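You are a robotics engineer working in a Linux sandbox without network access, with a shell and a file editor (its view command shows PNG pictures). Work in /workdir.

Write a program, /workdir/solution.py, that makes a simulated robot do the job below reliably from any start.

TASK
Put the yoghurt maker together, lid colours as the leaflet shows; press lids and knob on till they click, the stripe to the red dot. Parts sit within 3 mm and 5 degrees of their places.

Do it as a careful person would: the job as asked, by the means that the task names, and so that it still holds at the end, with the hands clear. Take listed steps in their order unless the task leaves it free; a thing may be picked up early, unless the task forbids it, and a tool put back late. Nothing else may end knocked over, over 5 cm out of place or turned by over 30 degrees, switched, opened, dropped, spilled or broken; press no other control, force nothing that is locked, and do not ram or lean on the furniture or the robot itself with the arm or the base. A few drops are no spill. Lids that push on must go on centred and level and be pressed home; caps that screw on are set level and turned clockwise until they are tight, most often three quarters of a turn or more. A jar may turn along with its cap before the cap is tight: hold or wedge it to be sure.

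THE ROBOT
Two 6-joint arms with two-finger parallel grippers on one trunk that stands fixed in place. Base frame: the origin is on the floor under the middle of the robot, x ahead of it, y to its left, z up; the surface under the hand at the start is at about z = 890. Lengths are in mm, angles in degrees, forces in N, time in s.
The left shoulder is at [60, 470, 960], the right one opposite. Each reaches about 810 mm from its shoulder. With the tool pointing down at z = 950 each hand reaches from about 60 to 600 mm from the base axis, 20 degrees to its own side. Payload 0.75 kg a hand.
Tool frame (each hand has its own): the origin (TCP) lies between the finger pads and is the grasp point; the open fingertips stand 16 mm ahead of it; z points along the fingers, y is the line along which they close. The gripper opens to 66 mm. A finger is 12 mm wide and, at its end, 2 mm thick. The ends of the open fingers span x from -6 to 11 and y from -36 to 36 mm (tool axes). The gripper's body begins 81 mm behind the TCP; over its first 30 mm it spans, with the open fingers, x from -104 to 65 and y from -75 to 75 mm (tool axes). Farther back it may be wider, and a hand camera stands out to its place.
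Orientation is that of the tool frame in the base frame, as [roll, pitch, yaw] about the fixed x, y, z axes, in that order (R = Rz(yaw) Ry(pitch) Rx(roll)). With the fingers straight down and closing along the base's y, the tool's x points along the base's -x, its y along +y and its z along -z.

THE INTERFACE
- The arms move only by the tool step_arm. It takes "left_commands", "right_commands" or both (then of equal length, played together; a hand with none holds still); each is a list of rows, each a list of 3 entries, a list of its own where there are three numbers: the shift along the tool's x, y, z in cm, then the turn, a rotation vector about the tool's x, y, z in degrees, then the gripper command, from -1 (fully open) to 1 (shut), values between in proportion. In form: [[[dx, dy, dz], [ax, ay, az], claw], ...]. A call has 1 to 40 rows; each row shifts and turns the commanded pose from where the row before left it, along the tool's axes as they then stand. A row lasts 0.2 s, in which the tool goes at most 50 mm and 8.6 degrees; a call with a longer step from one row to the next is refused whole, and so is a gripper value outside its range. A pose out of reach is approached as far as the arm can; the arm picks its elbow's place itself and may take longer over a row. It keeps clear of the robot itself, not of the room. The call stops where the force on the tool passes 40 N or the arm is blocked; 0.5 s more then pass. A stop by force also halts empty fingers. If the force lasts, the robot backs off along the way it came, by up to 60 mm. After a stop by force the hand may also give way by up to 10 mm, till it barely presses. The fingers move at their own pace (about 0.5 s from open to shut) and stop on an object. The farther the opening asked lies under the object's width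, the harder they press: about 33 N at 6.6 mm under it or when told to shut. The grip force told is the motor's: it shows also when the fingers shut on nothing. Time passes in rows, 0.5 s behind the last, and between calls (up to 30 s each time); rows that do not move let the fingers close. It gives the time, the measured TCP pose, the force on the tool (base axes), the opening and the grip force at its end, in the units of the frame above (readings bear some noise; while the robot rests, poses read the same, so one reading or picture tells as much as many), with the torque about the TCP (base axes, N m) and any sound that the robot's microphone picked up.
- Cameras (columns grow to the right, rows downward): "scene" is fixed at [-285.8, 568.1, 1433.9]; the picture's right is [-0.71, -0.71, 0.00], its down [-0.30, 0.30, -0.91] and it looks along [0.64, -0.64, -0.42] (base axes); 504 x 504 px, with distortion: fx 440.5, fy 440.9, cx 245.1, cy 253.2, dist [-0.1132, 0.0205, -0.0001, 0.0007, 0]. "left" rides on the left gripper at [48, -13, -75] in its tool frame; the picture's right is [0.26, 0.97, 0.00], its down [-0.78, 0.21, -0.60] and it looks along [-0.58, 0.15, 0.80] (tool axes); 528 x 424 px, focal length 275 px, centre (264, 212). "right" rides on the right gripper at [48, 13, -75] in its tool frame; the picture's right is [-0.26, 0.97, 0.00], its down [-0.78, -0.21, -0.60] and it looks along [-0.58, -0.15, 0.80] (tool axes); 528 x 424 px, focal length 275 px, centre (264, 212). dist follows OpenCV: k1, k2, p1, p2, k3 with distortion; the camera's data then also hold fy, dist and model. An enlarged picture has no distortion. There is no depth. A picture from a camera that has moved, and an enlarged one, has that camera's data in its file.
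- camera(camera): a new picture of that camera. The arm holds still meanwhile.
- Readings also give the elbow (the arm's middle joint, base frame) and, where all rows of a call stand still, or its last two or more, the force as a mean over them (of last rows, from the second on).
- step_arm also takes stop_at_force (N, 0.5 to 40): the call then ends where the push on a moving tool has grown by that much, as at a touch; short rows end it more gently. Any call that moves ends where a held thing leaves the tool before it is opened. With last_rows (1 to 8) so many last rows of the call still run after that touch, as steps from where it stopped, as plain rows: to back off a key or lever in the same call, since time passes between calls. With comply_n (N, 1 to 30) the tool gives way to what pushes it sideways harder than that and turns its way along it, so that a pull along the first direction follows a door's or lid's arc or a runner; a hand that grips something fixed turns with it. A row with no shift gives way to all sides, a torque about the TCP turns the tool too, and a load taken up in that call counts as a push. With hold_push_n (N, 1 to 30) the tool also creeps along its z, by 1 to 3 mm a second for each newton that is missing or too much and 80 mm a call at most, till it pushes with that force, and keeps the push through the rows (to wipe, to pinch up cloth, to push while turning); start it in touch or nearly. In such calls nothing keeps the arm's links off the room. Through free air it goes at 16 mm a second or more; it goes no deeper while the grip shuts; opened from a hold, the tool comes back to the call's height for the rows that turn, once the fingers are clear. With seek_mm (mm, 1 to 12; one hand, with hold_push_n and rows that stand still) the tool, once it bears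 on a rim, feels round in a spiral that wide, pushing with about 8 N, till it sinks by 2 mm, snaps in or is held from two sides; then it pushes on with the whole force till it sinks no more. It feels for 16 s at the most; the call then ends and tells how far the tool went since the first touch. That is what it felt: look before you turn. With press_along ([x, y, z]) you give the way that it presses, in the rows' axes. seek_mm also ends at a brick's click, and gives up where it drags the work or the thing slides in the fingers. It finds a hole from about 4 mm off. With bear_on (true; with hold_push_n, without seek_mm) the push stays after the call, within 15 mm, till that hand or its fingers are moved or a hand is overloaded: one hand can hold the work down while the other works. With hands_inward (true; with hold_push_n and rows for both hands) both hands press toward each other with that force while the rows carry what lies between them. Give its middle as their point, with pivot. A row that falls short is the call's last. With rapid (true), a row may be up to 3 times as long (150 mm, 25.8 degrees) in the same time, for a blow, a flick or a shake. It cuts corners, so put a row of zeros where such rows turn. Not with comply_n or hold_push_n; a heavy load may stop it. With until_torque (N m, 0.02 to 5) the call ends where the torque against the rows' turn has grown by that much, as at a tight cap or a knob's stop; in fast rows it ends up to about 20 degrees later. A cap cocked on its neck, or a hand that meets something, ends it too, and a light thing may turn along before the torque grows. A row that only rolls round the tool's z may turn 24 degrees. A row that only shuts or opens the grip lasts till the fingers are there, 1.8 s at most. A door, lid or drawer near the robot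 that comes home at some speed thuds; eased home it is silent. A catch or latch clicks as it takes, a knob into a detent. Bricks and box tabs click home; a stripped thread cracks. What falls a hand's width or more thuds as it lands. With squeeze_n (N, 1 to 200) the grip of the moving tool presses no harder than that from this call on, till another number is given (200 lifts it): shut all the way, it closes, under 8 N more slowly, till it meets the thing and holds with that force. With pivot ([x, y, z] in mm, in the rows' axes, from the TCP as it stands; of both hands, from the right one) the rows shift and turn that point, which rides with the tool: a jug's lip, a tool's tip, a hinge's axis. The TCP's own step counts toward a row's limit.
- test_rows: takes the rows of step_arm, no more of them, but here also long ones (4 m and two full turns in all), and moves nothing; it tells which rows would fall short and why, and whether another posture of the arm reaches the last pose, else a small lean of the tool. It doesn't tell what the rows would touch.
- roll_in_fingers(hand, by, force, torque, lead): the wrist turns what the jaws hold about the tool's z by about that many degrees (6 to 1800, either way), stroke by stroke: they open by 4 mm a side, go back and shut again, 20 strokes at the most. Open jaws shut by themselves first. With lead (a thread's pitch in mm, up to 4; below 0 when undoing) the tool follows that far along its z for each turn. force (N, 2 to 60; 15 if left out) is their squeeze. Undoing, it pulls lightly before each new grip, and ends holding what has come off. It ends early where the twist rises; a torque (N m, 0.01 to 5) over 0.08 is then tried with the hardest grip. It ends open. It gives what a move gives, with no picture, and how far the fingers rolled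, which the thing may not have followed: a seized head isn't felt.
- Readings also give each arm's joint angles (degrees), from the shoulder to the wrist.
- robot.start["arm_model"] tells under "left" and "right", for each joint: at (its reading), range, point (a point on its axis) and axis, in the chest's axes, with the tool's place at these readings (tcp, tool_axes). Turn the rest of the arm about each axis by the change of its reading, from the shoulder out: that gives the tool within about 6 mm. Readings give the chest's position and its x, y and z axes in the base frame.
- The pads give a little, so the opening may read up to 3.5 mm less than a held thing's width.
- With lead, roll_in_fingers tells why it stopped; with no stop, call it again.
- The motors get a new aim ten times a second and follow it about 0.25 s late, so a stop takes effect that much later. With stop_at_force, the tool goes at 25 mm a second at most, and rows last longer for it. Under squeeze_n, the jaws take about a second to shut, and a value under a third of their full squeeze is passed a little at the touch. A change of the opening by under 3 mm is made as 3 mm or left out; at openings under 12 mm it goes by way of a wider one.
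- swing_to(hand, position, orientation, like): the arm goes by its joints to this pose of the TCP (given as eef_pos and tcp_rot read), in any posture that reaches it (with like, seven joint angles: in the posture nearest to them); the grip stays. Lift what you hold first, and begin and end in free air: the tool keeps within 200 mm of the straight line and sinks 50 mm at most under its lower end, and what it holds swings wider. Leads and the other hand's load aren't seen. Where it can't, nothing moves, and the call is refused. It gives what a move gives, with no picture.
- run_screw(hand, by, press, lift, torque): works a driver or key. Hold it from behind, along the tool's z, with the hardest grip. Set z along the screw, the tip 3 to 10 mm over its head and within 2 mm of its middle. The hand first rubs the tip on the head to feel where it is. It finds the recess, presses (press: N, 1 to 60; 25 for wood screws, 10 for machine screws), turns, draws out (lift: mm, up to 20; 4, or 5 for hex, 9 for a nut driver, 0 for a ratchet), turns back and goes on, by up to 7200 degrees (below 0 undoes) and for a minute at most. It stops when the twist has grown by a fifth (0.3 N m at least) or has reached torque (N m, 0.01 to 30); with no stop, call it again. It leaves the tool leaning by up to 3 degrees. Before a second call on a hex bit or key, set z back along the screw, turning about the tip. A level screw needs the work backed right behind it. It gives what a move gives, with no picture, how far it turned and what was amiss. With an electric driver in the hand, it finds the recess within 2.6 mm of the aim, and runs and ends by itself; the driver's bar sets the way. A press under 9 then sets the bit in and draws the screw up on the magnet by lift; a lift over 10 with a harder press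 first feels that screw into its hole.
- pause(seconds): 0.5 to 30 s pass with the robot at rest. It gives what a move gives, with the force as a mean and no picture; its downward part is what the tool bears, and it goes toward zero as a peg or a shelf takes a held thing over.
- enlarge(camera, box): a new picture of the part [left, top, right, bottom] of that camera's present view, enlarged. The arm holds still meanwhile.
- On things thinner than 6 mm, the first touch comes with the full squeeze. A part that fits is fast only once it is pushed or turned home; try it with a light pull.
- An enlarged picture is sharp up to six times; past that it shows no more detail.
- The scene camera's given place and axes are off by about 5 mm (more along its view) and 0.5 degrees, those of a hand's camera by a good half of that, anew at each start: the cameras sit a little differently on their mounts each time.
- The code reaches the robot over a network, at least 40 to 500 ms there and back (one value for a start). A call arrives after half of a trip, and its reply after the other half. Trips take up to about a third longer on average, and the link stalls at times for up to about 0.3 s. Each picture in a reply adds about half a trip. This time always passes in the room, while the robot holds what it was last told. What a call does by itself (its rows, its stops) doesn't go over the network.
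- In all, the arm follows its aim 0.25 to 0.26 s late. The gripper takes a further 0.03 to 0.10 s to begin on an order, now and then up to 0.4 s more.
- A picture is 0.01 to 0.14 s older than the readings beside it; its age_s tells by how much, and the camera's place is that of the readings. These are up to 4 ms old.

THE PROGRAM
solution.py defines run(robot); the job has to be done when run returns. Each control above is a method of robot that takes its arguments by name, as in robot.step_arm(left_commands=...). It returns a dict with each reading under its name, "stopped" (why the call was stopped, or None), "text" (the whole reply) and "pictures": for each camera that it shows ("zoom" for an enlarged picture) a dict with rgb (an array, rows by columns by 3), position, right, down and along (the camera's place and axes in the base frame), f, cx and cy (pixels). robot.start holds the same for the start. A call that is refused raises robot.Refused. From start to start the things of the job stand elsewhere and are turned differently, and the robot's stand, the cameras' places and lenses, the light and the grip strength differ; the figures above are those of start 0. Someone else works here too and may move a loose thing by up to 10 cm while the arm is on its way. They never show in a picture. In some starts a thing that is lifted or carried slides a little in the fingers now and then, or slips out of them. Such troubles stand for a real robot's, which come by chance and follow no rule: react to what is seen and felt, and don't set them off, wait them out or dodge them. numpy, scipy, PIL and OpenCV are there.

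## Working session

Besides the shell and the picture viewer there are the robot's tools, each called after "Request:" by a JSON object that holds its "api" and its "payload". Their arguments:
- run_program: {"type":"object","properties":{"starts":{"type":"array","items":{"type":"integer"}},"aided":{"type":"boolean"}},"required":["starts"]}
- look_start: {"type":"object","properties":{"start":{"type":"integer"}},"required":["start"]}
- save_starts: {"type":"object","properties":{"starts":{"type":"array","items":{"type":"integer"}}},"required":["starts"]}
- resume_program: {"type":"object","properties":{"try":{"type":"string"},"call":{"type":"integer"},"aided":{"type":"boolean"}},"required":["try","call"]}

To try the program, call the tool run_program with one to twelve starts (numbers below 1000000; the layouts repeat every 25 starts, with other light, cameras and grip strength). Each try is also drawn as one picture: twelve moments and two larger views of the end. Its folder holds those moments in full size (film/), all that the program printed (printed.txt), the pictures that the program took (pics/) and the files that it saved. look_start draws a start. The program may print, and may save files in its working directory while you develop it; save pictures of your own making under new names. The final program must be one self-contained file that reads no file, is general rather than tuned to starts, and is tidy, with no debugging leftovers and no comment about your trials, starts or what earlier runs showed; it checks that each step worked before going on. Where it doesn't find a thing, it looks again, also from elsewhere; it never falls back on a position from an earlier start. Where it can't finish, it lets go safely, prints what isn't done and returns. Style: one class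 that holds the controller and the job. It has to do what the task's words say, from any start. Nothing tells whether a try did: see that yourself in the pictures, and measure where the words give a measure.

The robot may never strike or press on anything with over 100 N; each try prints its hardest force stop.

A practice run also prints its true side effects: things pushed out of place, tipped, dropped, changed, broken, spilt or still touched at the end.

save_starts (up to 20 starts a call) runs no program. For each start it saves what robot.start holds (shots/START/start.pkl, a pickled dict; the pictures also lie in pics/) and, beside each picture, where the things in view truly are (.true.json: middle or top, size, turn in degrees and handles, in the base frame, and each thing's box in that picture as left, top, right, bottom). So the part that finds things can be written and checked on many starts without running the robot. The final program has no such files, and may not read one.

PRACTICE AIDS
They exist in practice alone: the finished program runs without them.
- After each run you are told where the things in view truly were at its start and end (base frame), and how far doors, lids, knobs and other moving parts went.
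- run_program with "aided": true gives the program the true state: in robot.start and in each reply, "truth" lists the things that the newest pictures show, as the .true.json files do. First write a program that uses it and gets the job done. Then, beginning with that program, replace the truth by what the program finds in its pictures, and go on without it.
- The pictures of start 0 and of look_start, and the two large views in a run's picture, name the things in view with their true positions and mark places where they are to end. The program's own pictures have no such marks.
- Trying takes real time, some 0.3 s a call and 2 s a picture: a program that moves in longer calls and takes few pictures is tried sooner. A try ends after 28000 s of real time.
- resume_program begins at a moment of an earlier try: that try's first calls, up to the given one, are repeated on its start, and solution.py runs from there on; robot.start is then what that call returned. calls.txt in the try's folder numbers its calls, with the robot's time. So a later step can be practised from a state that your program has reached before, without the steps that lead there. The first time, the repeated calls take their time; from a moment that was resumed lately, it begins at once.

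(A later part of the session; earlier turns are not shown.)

```bash
cd /workdir; cat src/a_head.py
```

```text
"""Puts a yoghurt maker together with two soft-jointed arms and their hand cameras.

Lengths are in mm, angles in degrees, forces in N. Each arm works in the robot's base frame as
that arm measures it, after it has calibrated itself on the maker's ring of wells.
"""
import itertools
from types import SimpleNamespace as Record

import cv2
import numpy as np
from scipy.optimize import least_squares
from scipy.spatial.transform import Rotation

UP = np.array([0.0, 0.0, 1.0])
TABLE = 890.0
TRAY = TABLE + 4
CLEAR = TABLE + 124                 # nothing on the table stands this high

# The arms.
JOINTS = [0, 1, 3, 4, 5, 6]         # the readings that belong to real joints
SHOULDER = np.eye(6)[1]
STIFFNESS = np.array([2.5, 4.3, 5.5, 5.0, 5.0, 5.0])      # N m for a degree
PAD = np.array([2.6, 0.0, 12.0])    # where the fingers hold a thing, in the tool frame
TIP = np.array([-2.4, 0.0, 15.5])   # the edge of the shut fingers that presses
OPEN = 66.0
# The corners of a finger; y counts outward from its pad.
FINGER = np.array([[7.7, 0.8, 15.5], [-2.4, 0.4, 15.5], [19.8, 23.4, -40], [-30.3, 9, -50],
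                   [25, 4, -46], [25, 34, -46], [25, 36, -62], [-25, 36, -62], [-25, 7, -62]])

# The maker's base. Its x axis points from the panel to the back.
BASE_RADIUS = 114.0
WELL_TOP, WELL_FLOOR, PANEL, COVER_SEAT = TABLE + 46, TABLE + 36, TABLE + 31, TABLE + 40
WELLS = np.array([[0.0, 0.0]] + [[72 * np.cos(a), 72 * np.sin(a)] for a in np.radians(range(30, 360, 60))])
DOT, SHAFT = np.array([-119.1, 0.0]), np.array([-142.0, 0.0])

# The kinds of parts. An edge is a circle: its radius, its depth under the part's top and its
# bright side. hold is how far under the top the pads go, width what the gripper then reads.
WELL = Record(edges=((26.0, 1.6, 1), (28.8, 0.0, -1)), radius=28.8, hold=4.5, width=55.5, opening=OPEN)
JAR = Record(edges=((20.6, 0.0, 1), (23.2, 1.0, -1)), radius=25, height=68, hold=17, width=48.8, opening=62)
LID = Record(edges=((25.9, 0.5, 0),), radius=26, height=13, hold=5.5, width=50.1, opening=OPEN)
KNOB = Record(edges=((17.2, 14.0, 1),), radius=17, height=24.5, hold=9, width=9.5, opening=26)
COVER = Record(edges=((16.1, 0.5, -1),), radius=17, height=109, hold=11, width=31, opening=56)
JAR_TOP = WELL_FLOOR + JAR.height
LID_TOP = JAR_TOP + 4

# The lids that are not black: hue and least saturation.
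COLOURS = {'red': (0, 0.4), 'orange': (25, 0.3), 'yellow': (52, 0.2), 'green': (135, 0.15),
           'blue': (218, 0.36), 'purple': (272, 0.3)}


def unit(v):
    return v / (np.linalg.norm(v, axis=-1, keepdims=True) + 1e-12)


def turn(rotvec):
    """The matrix of a rotation vector in degrees."""
    return cv2.Rodrigues(np.radians(np.asarray(rotvec, float)))[0]


def turn_of(matrix):
    """The rotation vector, in degrees, of a matrix."""
    return np.degrees(Rotation.from_matrix(matrix).as_rotvec())


def nearest_rotation(matrix):
    u, _, v = np.linalg.svd(matrix)
    return u @ v


def heading(degrees):
    return np.array([np.cos(np.radians(degrees)), np.sin(np.radians(degrees)), 0.0])


def bearing(v):
    return float(np.degrees(np.arctan2(v[1], v[0])))


def wrap(degrees):
    return (degrees + 180.0) % 360.0 - 180.0


def at(xy, z):
    return np.array([xy[0], xy[1], z], float)


def apart(a, b):
    """The distance of two places as seen from above."""
    return float(np.hypot(a[0] - b[0], a[1] - b[1]))


def circle(centre, radius, z, n=60, bright=0):
    """A level circle as an outline.

    An outline's rows hold a point, the tangent there, and the brighter side: 1 for the right of
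    the tangent (a circle's outside), -1 for the left, 0 where it is not known.
    """
    a = np.linspace(0, 2 * np.pi, n, endpoint=False)
    return np.c_[centre[0] + radius * np.cos(a), centre[1] + radius * np.sin(a), np.full(n, z),
                 -np.sin(a), np.cos(a), np.zeros(n), np.full(n, bright)]


def segment(a, b, n=12, bright=0):
    """A straight edge as an outline."""
    a, b = np.asarray(a, float), np.asarray(b, float)
    points = a + np.linspace(0.08, 0.92, n)[:, None] * (b - a)
    return np.c_[points, np.tile(unit(b - a), (n, 1)), np.full(n, bright)]


def placed(outline, rotation, shift, pivot=0.0):
    """The outline turned about the pivot, then shifted."""
    points = (outline[:, :3] - pivot) @ rotation.T + pivot + shift
    return np.c_[points, outline[:, 3:6] @ rotation.T, outline[:, 6]]


def facing(outline, place):
    """For the points of a circle: the slope at which its outer wall is seen from the place."""
    to_place = place - outline[:, :3]
    return (to_place[:, 0] * outline[:, 4] - to_place[:, 1] * outline[:, 3]) / to_place[:, 2]


def sample(image, pixels):
    """The image's values at fractional pixels; zero outside it."""
    flat = pixels.reshape(-1, 2).astype(np.float32)
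    grid = np.vstack([flat, np.zeros((-len(flat) % 256, 2), np.float32)]).reshape(-1, 256, 2)
    values = cv2.remap(image, grid, None, cv2.INTER_LINEAR).reshape((-1,) + image.shape[2:])
    return values[:len(flat)].reshape(pixels.shape[:-1] + image.shape[2:])


def project(view, points):
    v = (np.asarray(points, float) - view.place) @ view.axes
    return view.centre + view.f * v[..., :2] / np.maximum(v[..., 2:], 1.0)


def ray(view, pixels):
    d = (np.asarray(pixels, float) - view.centre) / view.f
    return np.concatenate([d, np.ones(d.shape[:-1] + (1,))], -1) @ view.axes.T


def on_level(view, pixels, z):
    """Where the pixels' rays meet the level z."""
    d = ray(view, pixels)
    return view.place + d * (z - view.place[2]) / np.minimum(d[..., 2:], -1e-3)


def gradients(rgb, blur=0.8):
    """Gradients of the logarithm of each colour, which exposure and cast do not change."""
    light = cv2.GaussianBlur(np.log(rgb.astype(np.float32) + 12), (0, 0), blur)
    return [cv2.Sobel(light, cv2.CV_32F, *d, ksize=1) / 2 for d in ((1, 0), (0, 1))]


def edge_strength(view, pixels, normals, bright):
    """How clearly, from 0 to 1, edges with these normals and bright sides run through the pixels."""
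    gx, gy = sample(view.gradients[0], pixels), sample(view.gradients[1], pixels)
    nx, ny = normals[..., :1], normals[..., 1:]
    across, along = gx * nx + gy * ny, gx * ny - gy * nx
    either = np.sqrt((across ** 2).mean(-1)) - np.sqrt((along ** 2).mean(-1))
    one_way = bright * across.mean(-1) - np.abs(along.mean(-1))
    excess = np.maximum(np.where(bright == 0, either, one_way), 0)
    return excess / (excess + 0.03)


def outline_pixels(view, outline):
    pixels = project(view, outline[:, :3])
    tangent = unit(project(view, outline[:, :3] + 0.1 * outline[:, 3:6]) - pixels)
    return pixels, np.c_[-tangent[:, 1], tangent[:, 0]]


def fit_outline(view, outline, pivot, spread, reach=6.0, mask=None):
    """Moves an outline rigidly onto the picture's edges.

    spread holds the expected size of the shift (3 values) and of the turn about the pivot (3
    values); reach is how many pixels away the edges may lie. The result tells the motion, how
    clear the edges are there (score), and which share of the outline is in sight (seen).
    """
    mask = view.clear if mask is None else mask
    stiffness = 1 / np.maximum(np.asarray(spread, float), 1e-4) ** 2
    bright = outline[:, 6]
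    motion = np.zeros(6)
    for width in np.geomspace(max(reach, 0.7), 0.7, 18):
        moved = placed(outline, turn(motion[3:]), motion[:3], pivot)
        pixels, normals = outline_pixels(view, moved)
        v = (moved[:, :3] - view.place) @ view.axes
        slope = np.c_[normals, -(normals * v[:, :2]).sum(1) / v[:, 2]] * (view.f / v[:, 2:]) @ view.axes.T
        jacobian = np.c_[slope, np.radians(np.cross(moved[:, :3] - pivot - motion[:3], slope))]
        steps = np.linspace(-2.5, 2.5, 21) * width
        probes = pixels[:, None] + steps[:, None] * normals[:, None]
        weights = (edge_strength(view, probes, normals[:, None], bright[:, None]) * sample(mask, probes)) ** 3
        weights *= np.exp(-0.5 * (steps / width) ** 2)
        total = weights.sum(1)
        miss = (weights * steps).sum(1) / (total + 1e-9)
        trust = total / (total + 0.5) / (2 * width) ** 2
        normal = jacobian.T @ (jacobian * trust[:, None]) + np.diag(stiffness)
        motion += np.linalg.solve(normal, 1.5 * jacobian.T @ (trust * miss) - stiffness * motion)
    pixels, normals = outline_pixels(view, placed(outline, turn(motion[3:]), motion[:3], pivot))
    seen = sample(mask, pixels)
    score = (edge_strength(view, pixels, normals, bright) * seen).sum() / (seen.sum() + 1e-6)
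    return Record(shift=motion[:3], turn=turn(motion[3:]), pivot=np.asarray(pivot, float),
                  score=float(score), seen=float(seen.mean()), information=normal - np.diag(stiffness))


def carried(fit, points):
    """Where a fit has carried these points."""
    return (np.asarray(points, float) - fit.pivot) @ fit.turn.T + fit.pivot + fit.shift


def level_grid(corner, size, step=1.0):
    x, y = (corner[i] + step * np.arange(int(size[i] / step)) for i in (0, 1))
    return np.stack(np.meshgrid(x, y, indexing='ij'), -1)


def ring_votes(view, grid, z, edges):
    """For each place of a 1 mm grid: the evidence of a level ring there, and the share in sight.

    edges lists the radius and the bright side of each of the ring's edges.
    """
    pixels = project(view, np.dstack([grid, np.full(grid.shape[:2], z)]))
    seen = cv2.erode(sample(view.clear, pixels), np.ones((3, 3)))
    along_y, along_x = gradients(sample(cv2.GaussianBlur(view.rgb, (0, 0), 0.6), pixels), 0.6)
    cos2, sin2 = (along_x ** 2 - along_y ** 2).mean(-1), (2 * along_x * along_y).mean(-1)
    scale = seen / (np.hypot(cos2, sin2) + 0.012 ** 2)
    cos1, sin1 = along_x.mean(-1) * np.sqrt(scale), along_y.mean(-1) * np.sqrt(scale)
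    n = int(max(r for r, _ in edges)) + 3
    dx, dy = np.mgrid[-n:n + 1, -n:n + 1].astype(np.float32)
    distance = np.hypot(dx, dy) + 1e-6
    dx, dy = dx / distance, dy / distance
    rings = [np.exp(-0.5 * (distance - r) ** 2) for r, _ in edges]
    whole = sum(rings)
    signed = sum(ring * bright for ring, (_, bright) in zip(rings, edges))
    unsigned = sum(ring * (bright == 0) for ring, (_, bright) in zip(rings, edges))

    def summed(field, kernel):
        return cv2.filter2D(field, -1, kernel / whole.sum(), borderType=cv2.BORDER_CONSTANT)

    votes = summed(cos2 * scale, unsigned * (dx ** 2 - dy ** 2)) + summed(sin2 * scale, unsigned * 2 * dx * dy)
    return votes + summed(cos1, signed * dx) + summed(sin1, signed * dy), summed(seen, whole)
```

```bash
cd /workdir; cat src/b_find.py; cat dev/dbg.py; cat build.sh
```

```text
def peaks(field, least, spacing):
    """The places of a field's local maxima, highest first."""
    field = field.astype(np.float32)
    highest = cv2.dilate(field, np.ones((2 * spacing + 1,) * 2))
    return sorted(map(tuple, np.argwhere((field == highest) & (field > least))), key=lambda i: -field[i])


def top_votes(views, grid, z, kind):
    """For each place of the grid: the evidence in all views of a part whose top lies at z."""
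    edges = [(radius, bright) for radius, _, bright in kind.edges]
    z -= kind.edges[0][1]
    total, weight = 0.0, 0.25
    for view in views:
        votes, seen = ring_votes(view, grid, z, edges)
        if edges[0][1]:
            votes = votes + 0.5 * ring_votes(view, grid, z, [(radius, 0) for radius, _ in edges])[0]
        steep = np.clip(1.4 - np.linalg.norm(grid - view.place[:2], axis=2) / (view.place[2] - z), 0, 1)
        total = total + steep * cv2.GaussianBlur(cv2.dilate(votes, np.ones((3, 3))), (0, 0), 1.2)
        weight = weight + steep * seen
    return total / weight


def masked(view, hulls, margin):
    """A mask of the picture without its border and without the hulls of these sets of points."""
    hidden = np.zeros(view.rgb.shape[:2], np.uint8)
    for points in hulls:
        cv2.fillConvexPoly(hidden, cv2.convexHull(project(view, points).astype(np.int32)), 1)
    hidden = cv2.dilate(hidden, np.ones((2 * margin + 1,) * 2))
    hidden[:2] = hidden[-2:] = hidden[:, :2] = hidden[:, -2:] = 1
    return (1 - hidden).astype(np.float32)


def finger_corners(width):
    return [FINGER * [1, side, 1] + [0, side * width / 2, 0] for side in (-1, 1)]


def finger_outline(width):
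    return np.vstack([segment(*edge) for a, b, a2, b2, *_ in finger_corners(width)
                      for edge in ((a, b, 14), (a, a + 0.45 * (a2 - a), 20), (b, b + 0.6 * (b2 - b), 20))])


def rectangle(x0, x1, half_width, z):
    """A level rectangle that is bright inside, as an outline."""
    corners = [(x0, -half_width, z), (x1, -half_width, z), (x1, half_width, z), (x0, half_width, z)]
    return np.vstack([segment(a, b, int(apart(a, b)), -1) for a, b in zip(corners, corners[1:] + corners[:1])])


def part_outline(kind, top, axes=np.eye(3)):
    """The edges of a part; the knob's stripe runs along the first axis."""
    pieces = [circle((0, 0), radius, -depth, 48, bright) for radius, depth, bright in kind.edges]
    if kind is KNOB:
        pieces += [rectangle(2, 15, 1.6, 0), rectangle(-15.3, 15.7, 5.3, -0.5)]
    return placed(np.vstack(pieces), axes, top)


def on_base(base, xy, z):
    """A place that is given in the base's own axes."""
    return at(base.centre[:2] + turn([0, 0, base.yaw])[:2, :2] @ xy, z)


def unhidden(outline, place, tops):
    """The part of an outline that the jars with these tops leave in sight from the place."""
    points = outline[:, :3]
    for top in tops:
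        reach = (place - points)[:, :2] * ((top[2] - points[:, 2:]) / (place[2] - points[:, 2:]))
        along = np.clip(((top[:2] - points[:, :2]) * reach).sum(1) / ((reach ** 2).sum(1) + 1e-9), 0, 1)
        outline = outline[np.linalg.norm(points[:, :2] + along[:, None] * reach - top[:2], axis=1) > 28]
        points = outline[:, :3]
    return outline


def base_outline(base, contents, place):
    """The base's own edges as seen from the place; contents names the top part in each well."""
    wells = np.array([on_base(base, xy, WELL_TOP) for xy in WELLS])
    pieces = [circle(base.centre, 102.3, WELL_TOP - 2.5, 120, 1), circle(on_base(base, DOT, 0), 4, PANEL, 20, 1)]
    foot = circle(base.centre, 102.3, WELL_FLOOR + 0.6, 120, -1)
    between = np.linalg.norm(foot[:, None, :2] - wells[:, :2], axis=2).min(1) > 38
    pieces.append(foot[between & (facing(foot, place) < -0.15)])
    for well in wells[[kind is WELL for kind in contents]]:
        pieces.append(part_outline(WELL, well))
        for radius, _, bright in WELL.edges:
            foot = circle(well, radius, WELL_FLOOR + 0.6, 40, -bright)
            pieces.append(foot[facing(foot, place) * bright < -0.15])
    jars = [at(well, LID_TOP) for well, kind in zip(wells, contents) if kind is not WELL]
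    return unhidden(np.vstack(pieces), place, jars)


def top_in_base(kind):
    return WELL_TOP if kind is WELL else JAR_TOP if kind is JAR else LID_TOP


def search_base(view, contents, yaw):
    """The likeliest place of the base in a picture, turned by up to 30 degrees from the yaw."""
    half, border = 190, 80
    middle = on_level(view, view.centre, WELL_TOP)
    grid = level_grid(middle[:2] - half - border, (2 * (half + border),) * 2)
    votes = {}
    for kind in contents:
        if id(kind) not in votes:
            field, _ = ring_votes(view, grid, top_in_base(kind), [(radius, 0) for radius, _, _ in kind.edges])
            votes[id(kind)] = cv2.GaussianBlur(cv2.dilate(field, np.ones((3, 3))), (0, 0), 1.0)
    best, found = -np.inf, None
    for angle, scale in itertools.product(yaw + np.arange(-30, 30, 2), (0.95, 1.0, 1.05)):
        corners = border + np.round(scale * WELLS @ turn([0, 0, angle])[:2, :2].T).astype(int)
        total = sum(votes[id(kind)][x:x + 2 * half, y:y + 2 * half] for kind, (x, y) in zip(contents, corners))
        x, y = np.unravel_index(total.argmax(), total.shape)
        if total[x, y] > best:
            best, found = total[x, y], Record(centre=at(grid[border + x, border + y], WELL_TOP), yaw=float(angle))
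    return found


def redness_of_dot(view, base):
    """How much redder than its surroundings the place of the base's dot is."""
    def redness(radius):
        pixels = project(view, circle(on_base(base, DOT, 0), radius, PANEL, 12)[:, :3])
        rgb = sample(view.rgb, pixels).astype(float)
        return np.log((rgb[:, 0] + 12) / (rgb[:, 1] + 12)) * sample(view.clear, pixels)
    return np.median(redness(1.5)) - np.percentile(redness(8), 80)


def stripe_bearing(view, top):
    """Which way the white stripe points on a knob with this top."""
    grid = level_grid((-20, -20), (40, 40), 0.5)
    light = sample(view.rgb, project(view, top + np.dstack([grid, np.zeros(grid.shape[:2])]))).mean(-1)
    ridge = cv2.GaussianBlur(light, (0, 0), 1.6) - cv2.GaussianBlur(light, (0, 0), 5.5)
    ridge[np.linalg.norm(grid, axis=2) > 12] = 0
    return bearing((np.maximum(ridge - 0.6 * ridge.max(), 0)[..., None] * grid).sum((0, 1)))


def hue_and_saturation(rgb):
    hsv = cv2.cvtColor(rgb.astype(np.float32).reshape(-1, 1, 3), cv2.COLOR_RGB2HSV)
    return hsv[..., 0].reshape(rgb.shape[:-1]), hsv[..., 1].reshape(rgb.shape[:-1])


def nearest_colour(hue):
    """The index in COLOURS of the colour that each hue is nearest to."""
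    return np.abs(wrap(hue[..., None] - np.array([h for h, _ in COLOURS.values()]))).argmin(-1)


def lid_colour(views, top):
    points = np.vstack([circle(top, radius, top[2], 12)[:, :3] for radius in (6, 12, 18)])
    samples = []
    for view in views:
        pixels = project(view, points)
        if apart(view.place, top) < 1.2 * (view.place[2] - top[2]):
            samples.extend(sample(view.rgb, pixels)[sample(view.clear, pixels) > 0.9] + 1.0)
    if not samples:
        return None
    hue, saturation = hue_and_saturation(np.median(samples / np.sum(samples, 1, keepdims=True), 0)[None])
    name = list(COLOURS)[nearest_colour(hue)[0]]
    return name if saturation[0] > COLOURS[name][1] else 'black'


def read_plan(rgb):
    """The lids' colours in the order of WELLS, from the leaflet's drawing from above, or None."""
    smooth = cv2.GaussianBlur(rgb.astype(np.float32), (0, 0), 1.2)
    ink = smooth / (cv2.blur(cv2.dilate(smooth, np.ones((81, 81))), (25, 25)) + 1)
    hue, saturation = hue_and_saturation(ink)
    vivid = ((saturation > 0.3) & (np.ptp(ink, axis=-1) > 0.17)).astype(np.uint8)
    nearest, spots = nearest_colour(hue), []
    for colour in range(len(COLOURS)):
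        _, _, stats, centres = cv2.connectedComponentsWithStats(vivid * (nearest == colour), connectivity=4)
        area, box = stats[:, 4], stats[:, 2] * stats[:, 3]
        spots.append(centres[(area >= 25) & (area < 2000) & (area > 0.55 * box)])
    if not all(len(s) for s in spots):
        return None
    corners = np.c_[WELLS[1:], np.ones(6)]
    largest, plan = 0, None
    for first in spots[0]:
        ring = np.array([s[np.linalg.norm(s - first, axis=1).argmin()] for s in spots])
        anticlockwise = np.argsort(np.arctan2(*(ring - ring.mean(0)).T))
        readings = []
        for colours in (np.roll(anticlockwise, step) for step in range(6)):
            mapping = np.linalg.lstsq(corners, ring[colours], rcond=None)[0]
            size = np.sqrt(abs(np.linalg.det(mapping[:2])))
            centre, knob = sample(ink.max(-1), np.array([[0, 0, 1], [*SHAFT, 1]]) @ mapping)
            if np.abs(corners @ mapping - ring[colours]).max() < 8 * size and centre < 0.6:
                readings.append((knob, size, colours))
        # Of the six ways to turn the drawing, one has the dark knob where the others have paper.
        readings.sort(key=lambda reading: reading[0])
        if len(readings) == 6 and readings[0][0] < 0.6 < 0.85 * readings[1][0] and readings[0][1] > largest:
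            _, largest, colours = readings[0]
            plan = ('black',) + tuple(list(COLOURS)[c] for c in colours)
    return plan


def kinematics(model, joints):
    """The tool's place and axes at these joint angles, and its Jacobian (per radian)."""
    rotation, shift, axes, points = np.eye(3), np.zeros(3), [], []
    for axis, point, change in zip(model.axes, model.points, joints - model.joints):
        axes.append(rotation @ axis)
        points.append(rotation @ point + shift)
        step = turn(axis * change)
        shift = shift + rotation @ (point - step @ point)
        rotation = rotation @ step
    place, axes = rotation @ model.place + shift, np.array(axes)
    return place, rotation @ model.tool, np.vstack([np.cross(axes, place - np.array(points)).T, axes.T])


def joints_for(model, place, axes, joints):
    """The joint angles, near these, that come nearest to a pose, and by how far they miss it."""
    joints, weights = np.array(joints, float), np.array([1, 1, 1, 200, 200, 200.0])
    for _ in range(60):
        reached, turned, jacobian = kinematics(model, joints)
        miss = np.r_[place - reached, np.radians(turn_of(axes @ turned.T))] * weights
        jacobian = jacobian * weights[:, None]
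        step = np.degrees(np.linalg.solve(jacobian.T @ jacobian + 4 * np.eye(6), jacobian.T @ miss))
        joints += step * min(1, 15 / (np.abs(step).max() + 1e-9))
        if np.abs(step).max() < 1e-4:
            break
    return joints, np.linalg.norm(miss)


def tilted(degrees):
    """The upward direction in the frame of a tool that leans outward with its camera on top."""
    return np.array([np.sin(np.radians(degrees)), 0, -np.cos(np.radians(degrees))])


def attitude(azimuth, up):
    """Tool axes in which up points upward and x, seen from above, points to the azimuth."""
    ahead = unit(np.array([1.0, 0, 0]) - up[0] * up)
    return turn([0, 0, azimuth]) @ np.array([ahead, np.cross(up, ahead), up])


import pickle, time, traceback
np.set_printoptions(linewidth=250, suppress=True, precision=2)
LOG=open('log.txt','w'); VIEWS=[]; MOVES=[]; TRUTH=[None]; CALLS=[0]; CLOCK=[0]
def say(*a): print('[%d %.0f]'%(CALLS[0],CLOCK[0]),*a,file=LOG,flush=True)
class Spy:
    def __init__(s,r): s._r=r; s.start=r.start; s.Refused=r.Refused; s.last=None
    def __getattr__(s,n):
        def f(**k):
            r=getattr(s._r,n)(**k); CALLS[0]+=1; CLOCK[0]=r.get('clock',CLOCK[0])
            if 'right_eef_pos' in r: s.last=r
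            if r.get('truth') is not None: TRUTH[0]=r['truth']['things'] if isinstance(r['truth'],dict) else r['truth']
            ex=[l for l in r['text'].split('\n') if l and not l.startswith(('left_','right_','chest','clock'))] if n not in('camera','enlarge') else []
            if ex: say('  TEXT',n,ex)
            return r
        return f
def tnear(name,p):
    T=[t for t in TRUTH[0] or [] if name in t['name']]
    if not T: return ''
    t=min(T,key=lambda t:apart(t['centre'],p)); return 'TRUE %s %s yaw %s tilt %s z %s'%(t['name'][-9:],t['centre'][:2],t['yaw'],t['tilt'],t['foot_top_z'])
KN={id(JAR):'yoghurt jar',id(LID):'lid',id(KNOB):'knob',id(COVER):'cover',id(WELL):'base'}
FITS=[]
_fo=fit_outline
def fit_outline(view,outline,*a,**k):
    f=_fo(view,outline,*a,**k); FITS.append(f)
    if hasattr(view,'fits'): view.fits.append((carried(f,outline[:,:3]).astype(np.float32),f.score,view.place.copy(),view.axes.copy()))
    return f
def fits():
    s=' '.join('(%.2f/%.2f %s)'%(f.score,f.seen,f.shift.round(1)) for f in FITS); FITS.clear(); return s
class Debug(YoghurtMaker):
    def look(s,arm):
        v=super().look(arm); v.fits=[]; v.call=CALLS[0]; v.side=arm.name; v.truth=TRUTH[0]; v.width=arm.width; VIEWS.append(v)
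        if len(VIEWS)>8:
            o=VIEWS[-9]
            for k in('gradients','clear','beside_fingers','rgb'): vars(o).pop(k,None)
        if FITS: say('   fits',fits())
        return v
    def glide(s,arm,goal,speed=40,free=True,force=np.zeros(3)):
        q0=arm.joints.copy(); ex=arm.extra_lag.copy(); super().glide(arm,goal,speed,free,force)
        MOVES.append(dict(call=CALLS[0],side=arm.name,q0=q0,goal=goal,q=arm.joints.copy(),aim=arm.aim+arm.offsets,free=free,ex=ex,held=bool(arm.held),p=s.where(arm),pg=s.where(arm,PAD,goal),sh=arm.shoulder,F=s.robot.last[arm.name+'_ft_force']))
    def hover(s,arm,place,up,height,point=PAD,azimuth=None,tolerance=0.6):
        c=CALLS[0]; super().hover(arm,place,up,height,point,azimuth,tolerance)
        say(' hover',place,'calls',CALLS[0]-c,'miss',(s.where(arm,point,s.swung(arm,arm.joints,place[2],point))-place)[:2],'h %.1f'%(s.where(arm,point)[2]-place[2]),'tilt %.0f'%np.degrees(np.arccos(-up[2])),fits())
        s.place=place
    def lower(s,arm,z,point=PAD,tries=2):
        c=CALLS[0]; r=super().lower(arm,z,point,tries); say(' lower calls',CALLS[0]-c,'above %.1f'%r,'miss',(s.where(arm,point)-s.place)[:2],'F',s.robot.last[arm.name+'_ft_force']); return r
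    def press(s,arm,forces):
        p=s.where(arm,TIP); pl=s.play
        def play(a,aims,**k): pl(a,aims,**k); say('  press moved',s.where(arm,TIP)-p,'F',s.robot.last[arm.name+'_ft_force'],s.clicked)
        s.play=play
        try: super().press(arm,forces)
        finally: del s.play
    def grip(s,arm,opening):
        p=s.where(arm); super().grip(arm,opening)
        if opening==0: say(' grip',arm.width,'moved',s.where(arm)-p)
    def measure(s,view,part,within):
        t=part.top.copy(); r=super().measure(view,part,within); say(' measure',KN[id(part.kind)],r,part.top,'d',part.top-t,fits(),tnear(KN[id(part.kind)],part.top)); return r
    def measure_load(s,arm,view):
        t=arm.held.top.copy()
        try: super().measure_load(arm,view)
        finally: p=s.where(arm,arm.held.top); say(' load',arm.held.top,'d',arm.held.top-t,'at',p,fits(),tnear(KN[id(arm.held.kind)],p))
    def see_base(s,arm,view):
        b=arm.base; r=super().see_base(arm,view); tb=[t for t in TRUTH[0] or [] if 'base' in t['name']]
        say(' base',arm.name,r and (r.centre,round(r.yaw,1),turn_of(r.axes)[:2]),'NEW' if arm.base is not b else '',fits(),*[('TRUE',t['centre'][:2]+30*heading(t['yaw']+90)[:2],t['yaw']+90) for t in tb]); return r
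    def calibrate(s,arm):
        super().calibrate(arm); say(' calib',arm.offsets,arm.base.centre,'lens',arm.lens[0]-arm.mount[0])
    def survey(s,arm):
        super().survey(arm); say('survey',arm.name,{k:[(*p.top[:2].astype(int).tolist(),round(float(p.vote),2)) for p in v] for k,v in arm.parts.items()})
    def attempt(s,what,step,*a):
        say('==',what); return super().attempt(what,step,*a)
    def recover(s):
        say('!! SETBACK',traceback.format_exc().strip().split('\n')[-1]); super().recover()
def run(robot):
    job=Debug(Spy(robot)); t=time.process_time()
    try: job.assemble()
    finally:
        for v in VIEWS:
            for k in('gradients','clear','beside_fingers','rgb'): vars(v).pop(k,None)
        pickle.dump(dict(views=VIEWS,moves=MOVES,arms=[job.right,job.left]),open('dump.pkl','wb')); say('end cpu',time.process_time()-t,job.plan)
#!/bin/sh
cd /workdir
if [ "$1" = final ]; then cat src/a_head.py src/b_find.py src/c_job.py > solution.py; else cat src/a_head.py src/b_find.py src/c_job.py dev/dbg.py $1 > solution.py; fi
python3 -m py_compile solution.py
```

```bash
cd /workdir; sed -n 1,360p src/c_job.py
```

```text
class YoghurtMaker:
    """The controller of both arms and the job. A step that goes wrong raises RuntimeError."""

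    def __init__(self, robot):
        self.robot = robot
        self.right, self.left = self.new_arm('right', 1), self.new_arm('left', -1)
        self.contents = [WELL] * len(WELLS)     # the top part in each well
        self.plan = None                        # the colour of the lid for each well
        self.clicked = False

    def new_arm(self, name, side):
        start = self.robot.start
        given, chest = start['arm_model'][name], np.array(start['chest position'])
        model = Record(joints=np.array(given['at'])[JOINTS], limits=np.array(given['range'])[JOINTS],
                       points=np.array(given['point'])[JOINTS] + chest, axes=unit(np.array(given['axis'])[JOINTS]),
                       place=given['tcp'] + chest, tool=nearest_rotation(np.array(given['tool_axes']).T))
        arm = Record(name=name, side=side, model=model, shoulder=model.points[1], offsets=np.zeros(6),
                     extra_lag=np.zeros((2, 6)), opening=OPEN, held=None, base=None, sightings=[], lenses=[],
                     parts={}, surveys=0)
        self.read(arm, start)
        arm.aim = arm.joints.copy()
        arm.command = place, axes = kinematics(model, arm.aim)[:2]
        picture = start['pictures'][name]
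        arm.mount = arm.lens = (np.array([48.3, 12.8 * side, -74.9]), axes.T @ self.axes_of(picture))
        arm.bias = place + axes @ arm.mount[0] - picture['position']
        return arm

    # Readings and motion. arm.joints are the true angles, arm.aim the commanded readings.

    def read(self, arm, reply):
        axes = Rotation.from_euler('xyz', reply[arm.name + '_tcp_rot'], degrees=True).as_matrix()
        rough = np.array(reply[arm.name + '_joint angles'])[JOINTS]
        arm.joints = joints_for(arm.model, np.array(reply[arm.name + '_eef_pos']), axes, rough)[0] + arm.offsets
        arm.width = reply[arm.name + '_grip_width']

    def where(self, arm, point=PAD, joints=None):
        """The place of a point of the tool."""
        place, axes, _ = kinematics(arm.model, arm.joints if joints is None else joints)
        return place + axes @ point

    def tool_axes(self, arm):
        return kinematics(arm.model, arm.joints)[1]

    def play(self, arm, aims, **options):
        """Sends the arm through these aims, one for each row."""
        for first in range(0, len(aims), 40):
            rows = []
            for arm.aim in aims[first:first + 40]:
                (place, axes), arm.command = arm.command, kinematics(arm.model, arm.aim)[:2]
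                rows.append([(axes.T @ (arm.command[0] - place) / 10).tolist(),
                             turn_of(axes.T @ arm.command[1]).tolist(), 1 - 2 * arm.opening / OPEN])
            reply = self.robot.step_arm(**{arm.name + '_commands': rows}, **options)
            self.read(arm, reply)
            self.clicked |= any(line.startswith('heard') and ('snap' in line or 'click' in line)
                                for line in reply['text'].splitlines())
            if reply['stopped'] or any('out of reach' in key for key in reply):
                self.anchor(arm)
                raise RuntimeError(f"the {arm.name} arm stopped: {reply['stopped'] or 'out of reach'}")

    def anchor(self, arm):
        """After a stop the robot goes on from where the arm stands."""
        arm.aim = arm.joints - arm.offsets
        arm.command = kinematics(arm.model, arm.aim)[:2]

    def lag(self, arm, joints, way):
        """How far the aim must lead each joint to move it that way against friction and weight."""
        stretch = max(apart(self.where(arm, PAD, joints), arm.shoulder) - 380, 0) / 270
        forward = np.array([0.17, 0.5, 0.55, 0.45, 0.25, 0.35]) + arm.extra_lag[1]
        backward = -np.array([0.17, 1.0 + 1.5 * stretch ** 1.5, 0.55, 0.45, 0.55, 0.35]) + arm.extra_lag[0]
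        return np.where(way > 0, forward, backward)

    def give(self, arm, joints, force):
        """How far the aims must lead the joints for the tool to exert a force."""
        return kinematics(arm.model, joints)[2][:3].T @ force / 1000 / STIFFNESS

    def ramp(self, arm, start, end, speed):
        """Aims that lead smoothly from one to another, at up to so many mm a row."""
        poses = [kinematics(arm.model, start + share * (end - start)) for share in np.linspace(0, 1, 7)]
        count = max(max(np.linalg.norm(a[0] - b[0]) / speed, np.linalg.norm(turn_of(a[1].T @ b[1])) / 7.5)
                    for a, b in zip(poses, poses[1:]))
        shares = (1 - np.cos(np.linspace(0, np.pi, int(count * 6 * np.pi / 2) + 2)[1:])) / 2
        return [start + share * (end - start) for share in shares]

    def glide(self, arm, goal, speed=40, free=True, force=np.zeros(3)):
        """Moves the joints straight to the goal. In free air it learns how much they lag."""
        way = goal - arm.joints
        moving = np.abs(way) > 0.02
        start, end = (np.where(moving, joints - arm.offsets + self.lag(arm, joints, way), arm.aim)
                      + self.give(arm, joints, force) for joints in (arm.joints, goal))
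        self.play(arm, self.ramp(arm, arm.aim, start, 40) + self.ramp(arm, start, end, speed) + [end] * 2)
        if free:
            surprise = arm.aim + arm.offsets - arm.joints - self.lag(arm, arm.joints, way)
            share = np.where(np.abs(way) < 1.5, 0.8, 0.4) * moving
            arm.extra_lag[(way > 0).astype(int), range(6)] += share * np.clip(surprise, -1, 1)

    def relax(self, arm):
        """Takes the strain out of the joints."""
        middle = (self.lag(arm, arm.joints, np.ones(6)) + self.lag(arm, arm.joints, -np.ones(6))) / 2
        self.play(arm, self.ramp(arm, arm.aim, arm.joints - arm.offsets + middle, 15))

    def grip(self, arm, opening):
        arm.opening = opening
        self.play(arm, [arm.aim] * 4)

    def posture(self, arm, place, up, point=PAD, azimuth=None):
        """Joint angles that bring a point of the tool to a place, or None beyond easy reach."""
        radial = bearing(place - arm.shoulder)
        azimuth = radial + 12 * arm.side if azimuth is None else azimuth
        axes = attitude(azimuth, up)
        seed = [arm.side * radial, 10, 90, 0, 60, wrap(arm.side * (180 + radial - azimuth))]
        joints, miss = joints_for(arm.model, place - axes @ point, axes, seed)
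        inside = (joints - arm.offsets > arm.model.limits[:, 0] + 2) & (joints - arm.offsets < arm.model.limits[:, 1] - 2)
        return joints if miss < 0.5 and joints[2] > 28 and inside.all() else None

    def least_tilt(self, needs, most):
        """The least tilt of the tool at which all these arms reach their places, or None."""
        for tilt in range(34, most + 1, 2):
            if all(self.posture(arm, place + 4 * heading(bearing(place - arm.shoulder)), tilted(tilt)) is not None
                   for arm, place in needs):
                return tilt
        return None

    def swung(self, arm, joints, z, point=PAD):
        """The posture in which the shoulder alone has brought a point of the tool to the level z."""
        for _ in range(4):
            place = self.where(arm, point, joints)
            joints = joints + SHOULDER * np.degrees((place[2] - z) / apart(place, arm.shoulder))
        return joints

    def raised(self, arm, joints, z):
        """The posture straight above or below this one with the pads at the level z."""
        place, axes, _ = kinematics(arm.model, joints)
        result, miss = joints_for(arm.model, place + UP * (z - (place + axes @ PAD)[2]), axes, joints)
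        fits = miss < 0.5 and result[2] > 24 and abs(result[5] - arm.offsets[5]) < 173
        return result if fits else self.swung(arm, joints, z)

    def carry_level(self, arm):
        kind = arm.held and arm.held.kind
        return CLEAR + max(kind.height - kind.hold if kind else 0, 14)

    def rise(self, arm, z=None):
        z = self.carry_level(arm) if z is None else z
        if self.where(arm)[2] < z - 6:
            self.glide(arm, self.raised(arm, arm.joints, z), 30)

    def travel(self, arm, goal):
        """Goes to a posture, over everything on the table."""
        if goal is None:
            raise RuntimeError(f'the place is beyond the reach of the {arm.name} arm')
        level, place = self.carry_level(arm), self.where(arm, PAD, goal)
        if apart(place, self.where(arm)) > 20 or abs(goal[5] - arm.joints[5]) > 20:
            self.rise(arm)
            if place[2] < level - 6:
                self.glide(arm, self.raised(arm, goal, level))
        self.glide(arm, goal, 40 if place[2] > level - 6 else 25)

    def hover(self, arm, place, up, height, point=PAD, azimuth=None, tolerance=0.6):
        """Stands so high over a place that the shoulder alone will bring the point down on it."""
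        goal = self.posture(arm, place, up, point, azimuth)
        if goal is None or np.abs(self.swung(arm, arm.joints, place[2], point) - goal).max() > 3:
            self.travel(arm, None if goal is None else self.swung(arm, goal, place[2] + height, point))
        for _ in range(6):
            # The wrist sticks and slips, so the large joints make up for its small errors.
            steady = np.abs(goal - arm.joints)[3:] < 0.9
            joints = np.r_[goal[:3], np.where(steady, arm.joints[3:], goal[3:])]
            landing = self.where(arm, point, self.swung(arm, arm.joints, place[2], point))
            if steady.all() and apart(landing, place) < tolerance:
                break
            for _ in range(3):
                jacobian = kinematics(arm.model, joints)[2][:3, :3]
                joints[:3] += np.degrees(np.linalg.solve(jacobian, place - self.where(arm, point, joints)))
            joints = self.swung(arm, joints, place[2] + height, point)
            if abs(joints[1] - arm.joints[1]) < 0.25:
                joints[1] = arm.joints[1]
            self.glide(arm, joints, 8)

    def lower(self, arm, z, point=PAD, tries=2):
        """Brings a point of the tool down to the level z; tells by how much it stays above it."""
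        for _ in range(tries):
            self.glide(arm, self.swung(arm, arm.joints, z, point), 6, free=False)
            if self.where(arm, point)[2] < z + 1:
                break
        return self.where(arm, point)[2] - z

    def lift(self, arm, by):
        self.glide(arm, self.swung(arm, arm.joints, self.where(arm)[2] + by), 15, free=False)

    def press(self, arm, forces):
        """Presses straight down with each force in turn till something clicks."""
        rest = arm.aim
        for force in forces:
            aim = rest + self.give(arm, arm.joints, -force * UP)
            self.play(arm, self.ramp(arm, arm.aim, aim, 8) + [aim] * 2)
            if self.clicked:
                break
        self.play(arm, self.ramp(arm, arm.aim, rest, 20))

    def outpost(self, arm, azimuth, radius, z, tilt):
        """The posture at a bearing, counted toward the robot's middle, and a distance from the shoulder."""
        return self.posture(arm, at(arm.shoulder + radius * heading(arm.side * azimuth), z), tilted(tilt))

    def park(self, arm):
        self.travel(arm, self.outpost(arm, 8, 330, CLEAR + 80, 30))

    # Seeing.

    @staticmethod
    def axes_of(picture):
        return nearest_rotation(np.array([picture['right'], picture['down'], picture['along']]).T)

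    def look(self, arm):
        picture = self.robot.camera(camera=arm.name)['pictures'][arm.name]
        axes = self.axes_of(picture) @ arm.mount[1].T
        place = picture['position'] + arm.bias - axes @ arm.mount[0]
        readings = joints_for(arm.model, place, axes, arm.joints - arm.offsets)[0]
        arm.joints = readings + arm.offsets
        view = Record(rgb=picture['rgb'], f=picture['f'], centre=np.array([picture['cx'], picture['cy']]) - 0.5,
                      gradients=gradients(picture['rgb']), readings=readings)
        return self.posed(arm, view)

    def posed(self, arm, view):
        """Gives a view its camera's true pose and masks what the hand and its load hide."""
        place, axes, _ = kinematics(arm.model, view.readings + arm.offsets)
        view.place, view.axes = place + axes @ arm.lens[0], axes @ arm.lens[1]
        hulls = [corners @ axes.T + place for corners in finger_corners(arm.width)]
        view.clear = view.beside_fingers = masked(view, hulls, 4)
        if arm.held:
            kind = arm.held.kind
            body = np.vstack([circle((0, 0), kind.radius, z, 16) for z in (0, -min(kind.height, 68))])
            body = placed(body, axes @ arm.held.axes, place + axes @ arm.held.top)
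            view.clear = masked(view, hulls + [body[:, :3]], 4)
        return view

    def find_lens(self, arm, view):
        """Finds from the open fingers' outline where the camera truly sits on the hand."""
        place, axes = arm.mount
        own = Record(**{**vars(view), 'place': place, 'axes': axes, 'clear': masked(view, [], 0)})
        fit = fit_outline(own, finger_outline(arm.width), place, [3, 3, 3, 0.3, 0.3, 0.3], reach=10)
        if fit.score > 0.6:
            arm.lenses.append(np.r_[place - fit.turn.T @ fit.shift, turn_of(fit.turn.T)])
            lens = np.median(arm.lenses, 0)
            arm.lens = lens[:3], turn(lens[3:]) @ axes

    def fit_base(self, view, base, spread, reach):
        """Fits the base, with all that stands in it, to a view. Gives None where it isn't there."""
        pieces = [part_outline(kind, on_base(base, xy, top_in_base(kind)))
                  for kind, xy in zip(self.contents, WELLS) if kind is not WELL]
        outline = np.vstack(pieces + [base_outline(base, self.contents, view.place)])
        fit = fit_outline(view, outline, base.centre, spread, reach)
        return fit if fit.score > 0.38 and fit.seen > 0.2 else None

    def see_base(self, arm, view):
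        """Where the base stands in this view, or None. A base that has moved is noted anew."""
        loose = len(arm.sightings) < 2
        spread = [10, 10, 15, 5, 5, 5] if loose else [4, 4, 3, 0.7, 0.7, 2]
        base = arm.base
        fit = base and self.fit_base(view, base, spread, 6)
        if not fit:
            base = search_base(view, self.contents, arm.base.yaw if arm.base else 0.0)
            fit = self.fit_base(view, base, spread, 6)
            if not fit:
                return None
        axes = fit.turn @ turn([0, 0, base.yaw])
        seen = Record(centre=base.centre + fit.shift, yaw=bearing(axes[:, 0]), axes=axes)
        if base is not arm.base or apart(seen.centre, base.centre) > 4 and not loose:
            arm.base = Record(centre=at(seen.centre, WELL_TOP), yaw=seen.yaw)
        return seen

    def calibrate(self, arm):
        """Finds the joints' offsets that make all sightings of the base agree and lie level."""
        stands = list({id(s.base): s.base for s in arm.sightings}.values())

        def misses(x):
            first = arm.sightings[0].readings
            drift = self.where(arm, PAD, first + x[:6]) - self.where(arm, PAD, first)
            rows = [x[:6] / 2.5, drift / 8]
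            for s in arm.sightings:
                stand = x[6:].reshape(-1, 3)[[b is s.base for b in stands].index(True)]
                place, axes, _ = kinematics(arm.model, s.readings + x[:6])
                centre = place + axes @ (arm.lens[0] + arm.lens[1] @ s.centre)
                rows += [(centre - at(stand, WELL_TOP)) / 0.5,
                         turn_of(axes @ arm.lens[1] @ s.axes @ turn([0, 0, -stand[2]])) / 0.25]
            return np.concatenate(rows)

        guess = np.concatenate([arm.offsets] + [[*b.centre[:2], b.yaw] for b in stands])
        x = least_squares(misses, guess, loss='soft_l1', f_scale=2.0).x
        arm.joints, arm.offsets = arm.joints + x[:6] - arm.offsets, x[:6]
        for base, stand in zip(stands, x[6:].reshape(-1, 3)):
            base.centre, base.yaw = at(stand, WELL_TOP), stand[2]

    def sight_base(self, arm):
        """Looks for the base from where the arm stands; an empty one also serves to calibrate."""
        view = self.look(arm)
        empty = self.contents[0] is WELL
        if empty and len(arm.lenses) < 5:
            self.find_lens(arm, view)
            self.posed(arm, view)
        seen = self.see_base(arm, view)
        if seen and empty:
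            # The wells look alike every 60 degrees; the red dot tells where the panel is.
            redness = [redness_of_dot(view, Record(centre=seen.centre, yaw=seen.yaw + 60 * k)) for k in range(6)]
            sixths = 60 * np.argmax(redness) if max(redness) > 0.4 else 0
            if sixths:
                arm.base = Record(centre=arm.base.centre, yaw=wrap(seen.yaw + sixths))
            arm.sightings.append(Record(readings=view.readings, base=arm.base,
                                        centre=view.axes.T @ (seen.centre - view.place),
                                        axes=view.axes.T @ seen.axes @ turn([0, 0, sixths])))
            self.calibrate(arm)
        return seen is not None

    def find_base(self, arm):
        """Looks for the base from one place after another."""
        for azimuth, radius, tilt in ((42, 570, 46), (48, 480, 36), (34, 600, 56), (52, 580, 50), (30, 480, 40)):
            self.travel(arm, self.outpost(arm, azimuth, radius, CLEAR + 80, tilt))
            if self.sight_base(arm):
                return
        raise RuntimeError('the base is not in sight')

    def study_base(self, arm, stations):
        """Looks at the base from nearby. A station is a bearing, a distance, a height and a tilt."""
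        for aside, beyond, height, tilt in stations:
            offset = arm.base.centre - arm.shoulder
            azimuth, radius = arm.side * bearing(offset) + aside, np.hypot(*offset[:2]) + beyond
            postures = (self.outpost(arm, azimuth, radius - back, CLEAR + height, tilt) for back in range(0, 300, 15))
            self.travel(arm, next((p for p in postures if p is not None), None))
            if not self.sight_base(arm):
                self.find_base(arm)

    def read_leaflet(self):
        arm, readings = self.right, []
        for azimuth, radius, tilt in ((20, 520, 75), (29, 520, 75), (12, 520, 75), (24, 560, 80), (38, 540, 78),
                                      (16, 470, 72), (32, 470, 72), (5, 520, 78), (47, 540, 78)):
            self.travel(arm, self.outpost(arm, azimuth, radius, CLEAR + 110, tilt))
            plan = read_plan(self.robot.enlarge(camera=arm.name, box=[132, 0, 396, 212])['pictures']['zoom']['rgb'])
            if plan in readings:
                readings = [plan]
                break
            readings += [plan] if plan else []
        if len(readings) != 1:
            raise RuntimeError('the leaflet could not be read')
        self.plan = readings[0]

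    def survey(self, arm):
        """Notes the loose parts on the arm's side. Each survey looks from somewhat other places."""
        stations = ((32, 340, 35), (6, 330, 35), (4, 470, 38), (28, 480, 38), (22, 580, 46), (4, 630, 52))
        if arm is self.left:
            stations = ((42, 400, 35), (22, 330, 35), (14, 470, 40), (29, 510, 40))
        aside, beyond = ((0, 0), (-9, -40), (8, -20))[arm.surveys % 3]
        arm.surveys += 1
        views = []
        for azimuth, radius, tilt in stations:
            self.travel(arm, self.outpost(arm, azimuth + aside, radius + beyond, CLEAR + 80, tilt))
            views.append(self.look(arm))
        grid = level_grid((240, -680 if arm is self.right else -120), (660, 800))
        outside = np.linalg.norm(grid - arm.base.centre[:2], axis=2) > BASE_RADIUS + 15

        def candidates(kind, least):
            votes = top_votes(views, grid, TRAY + kind.height, kind) * outside
```

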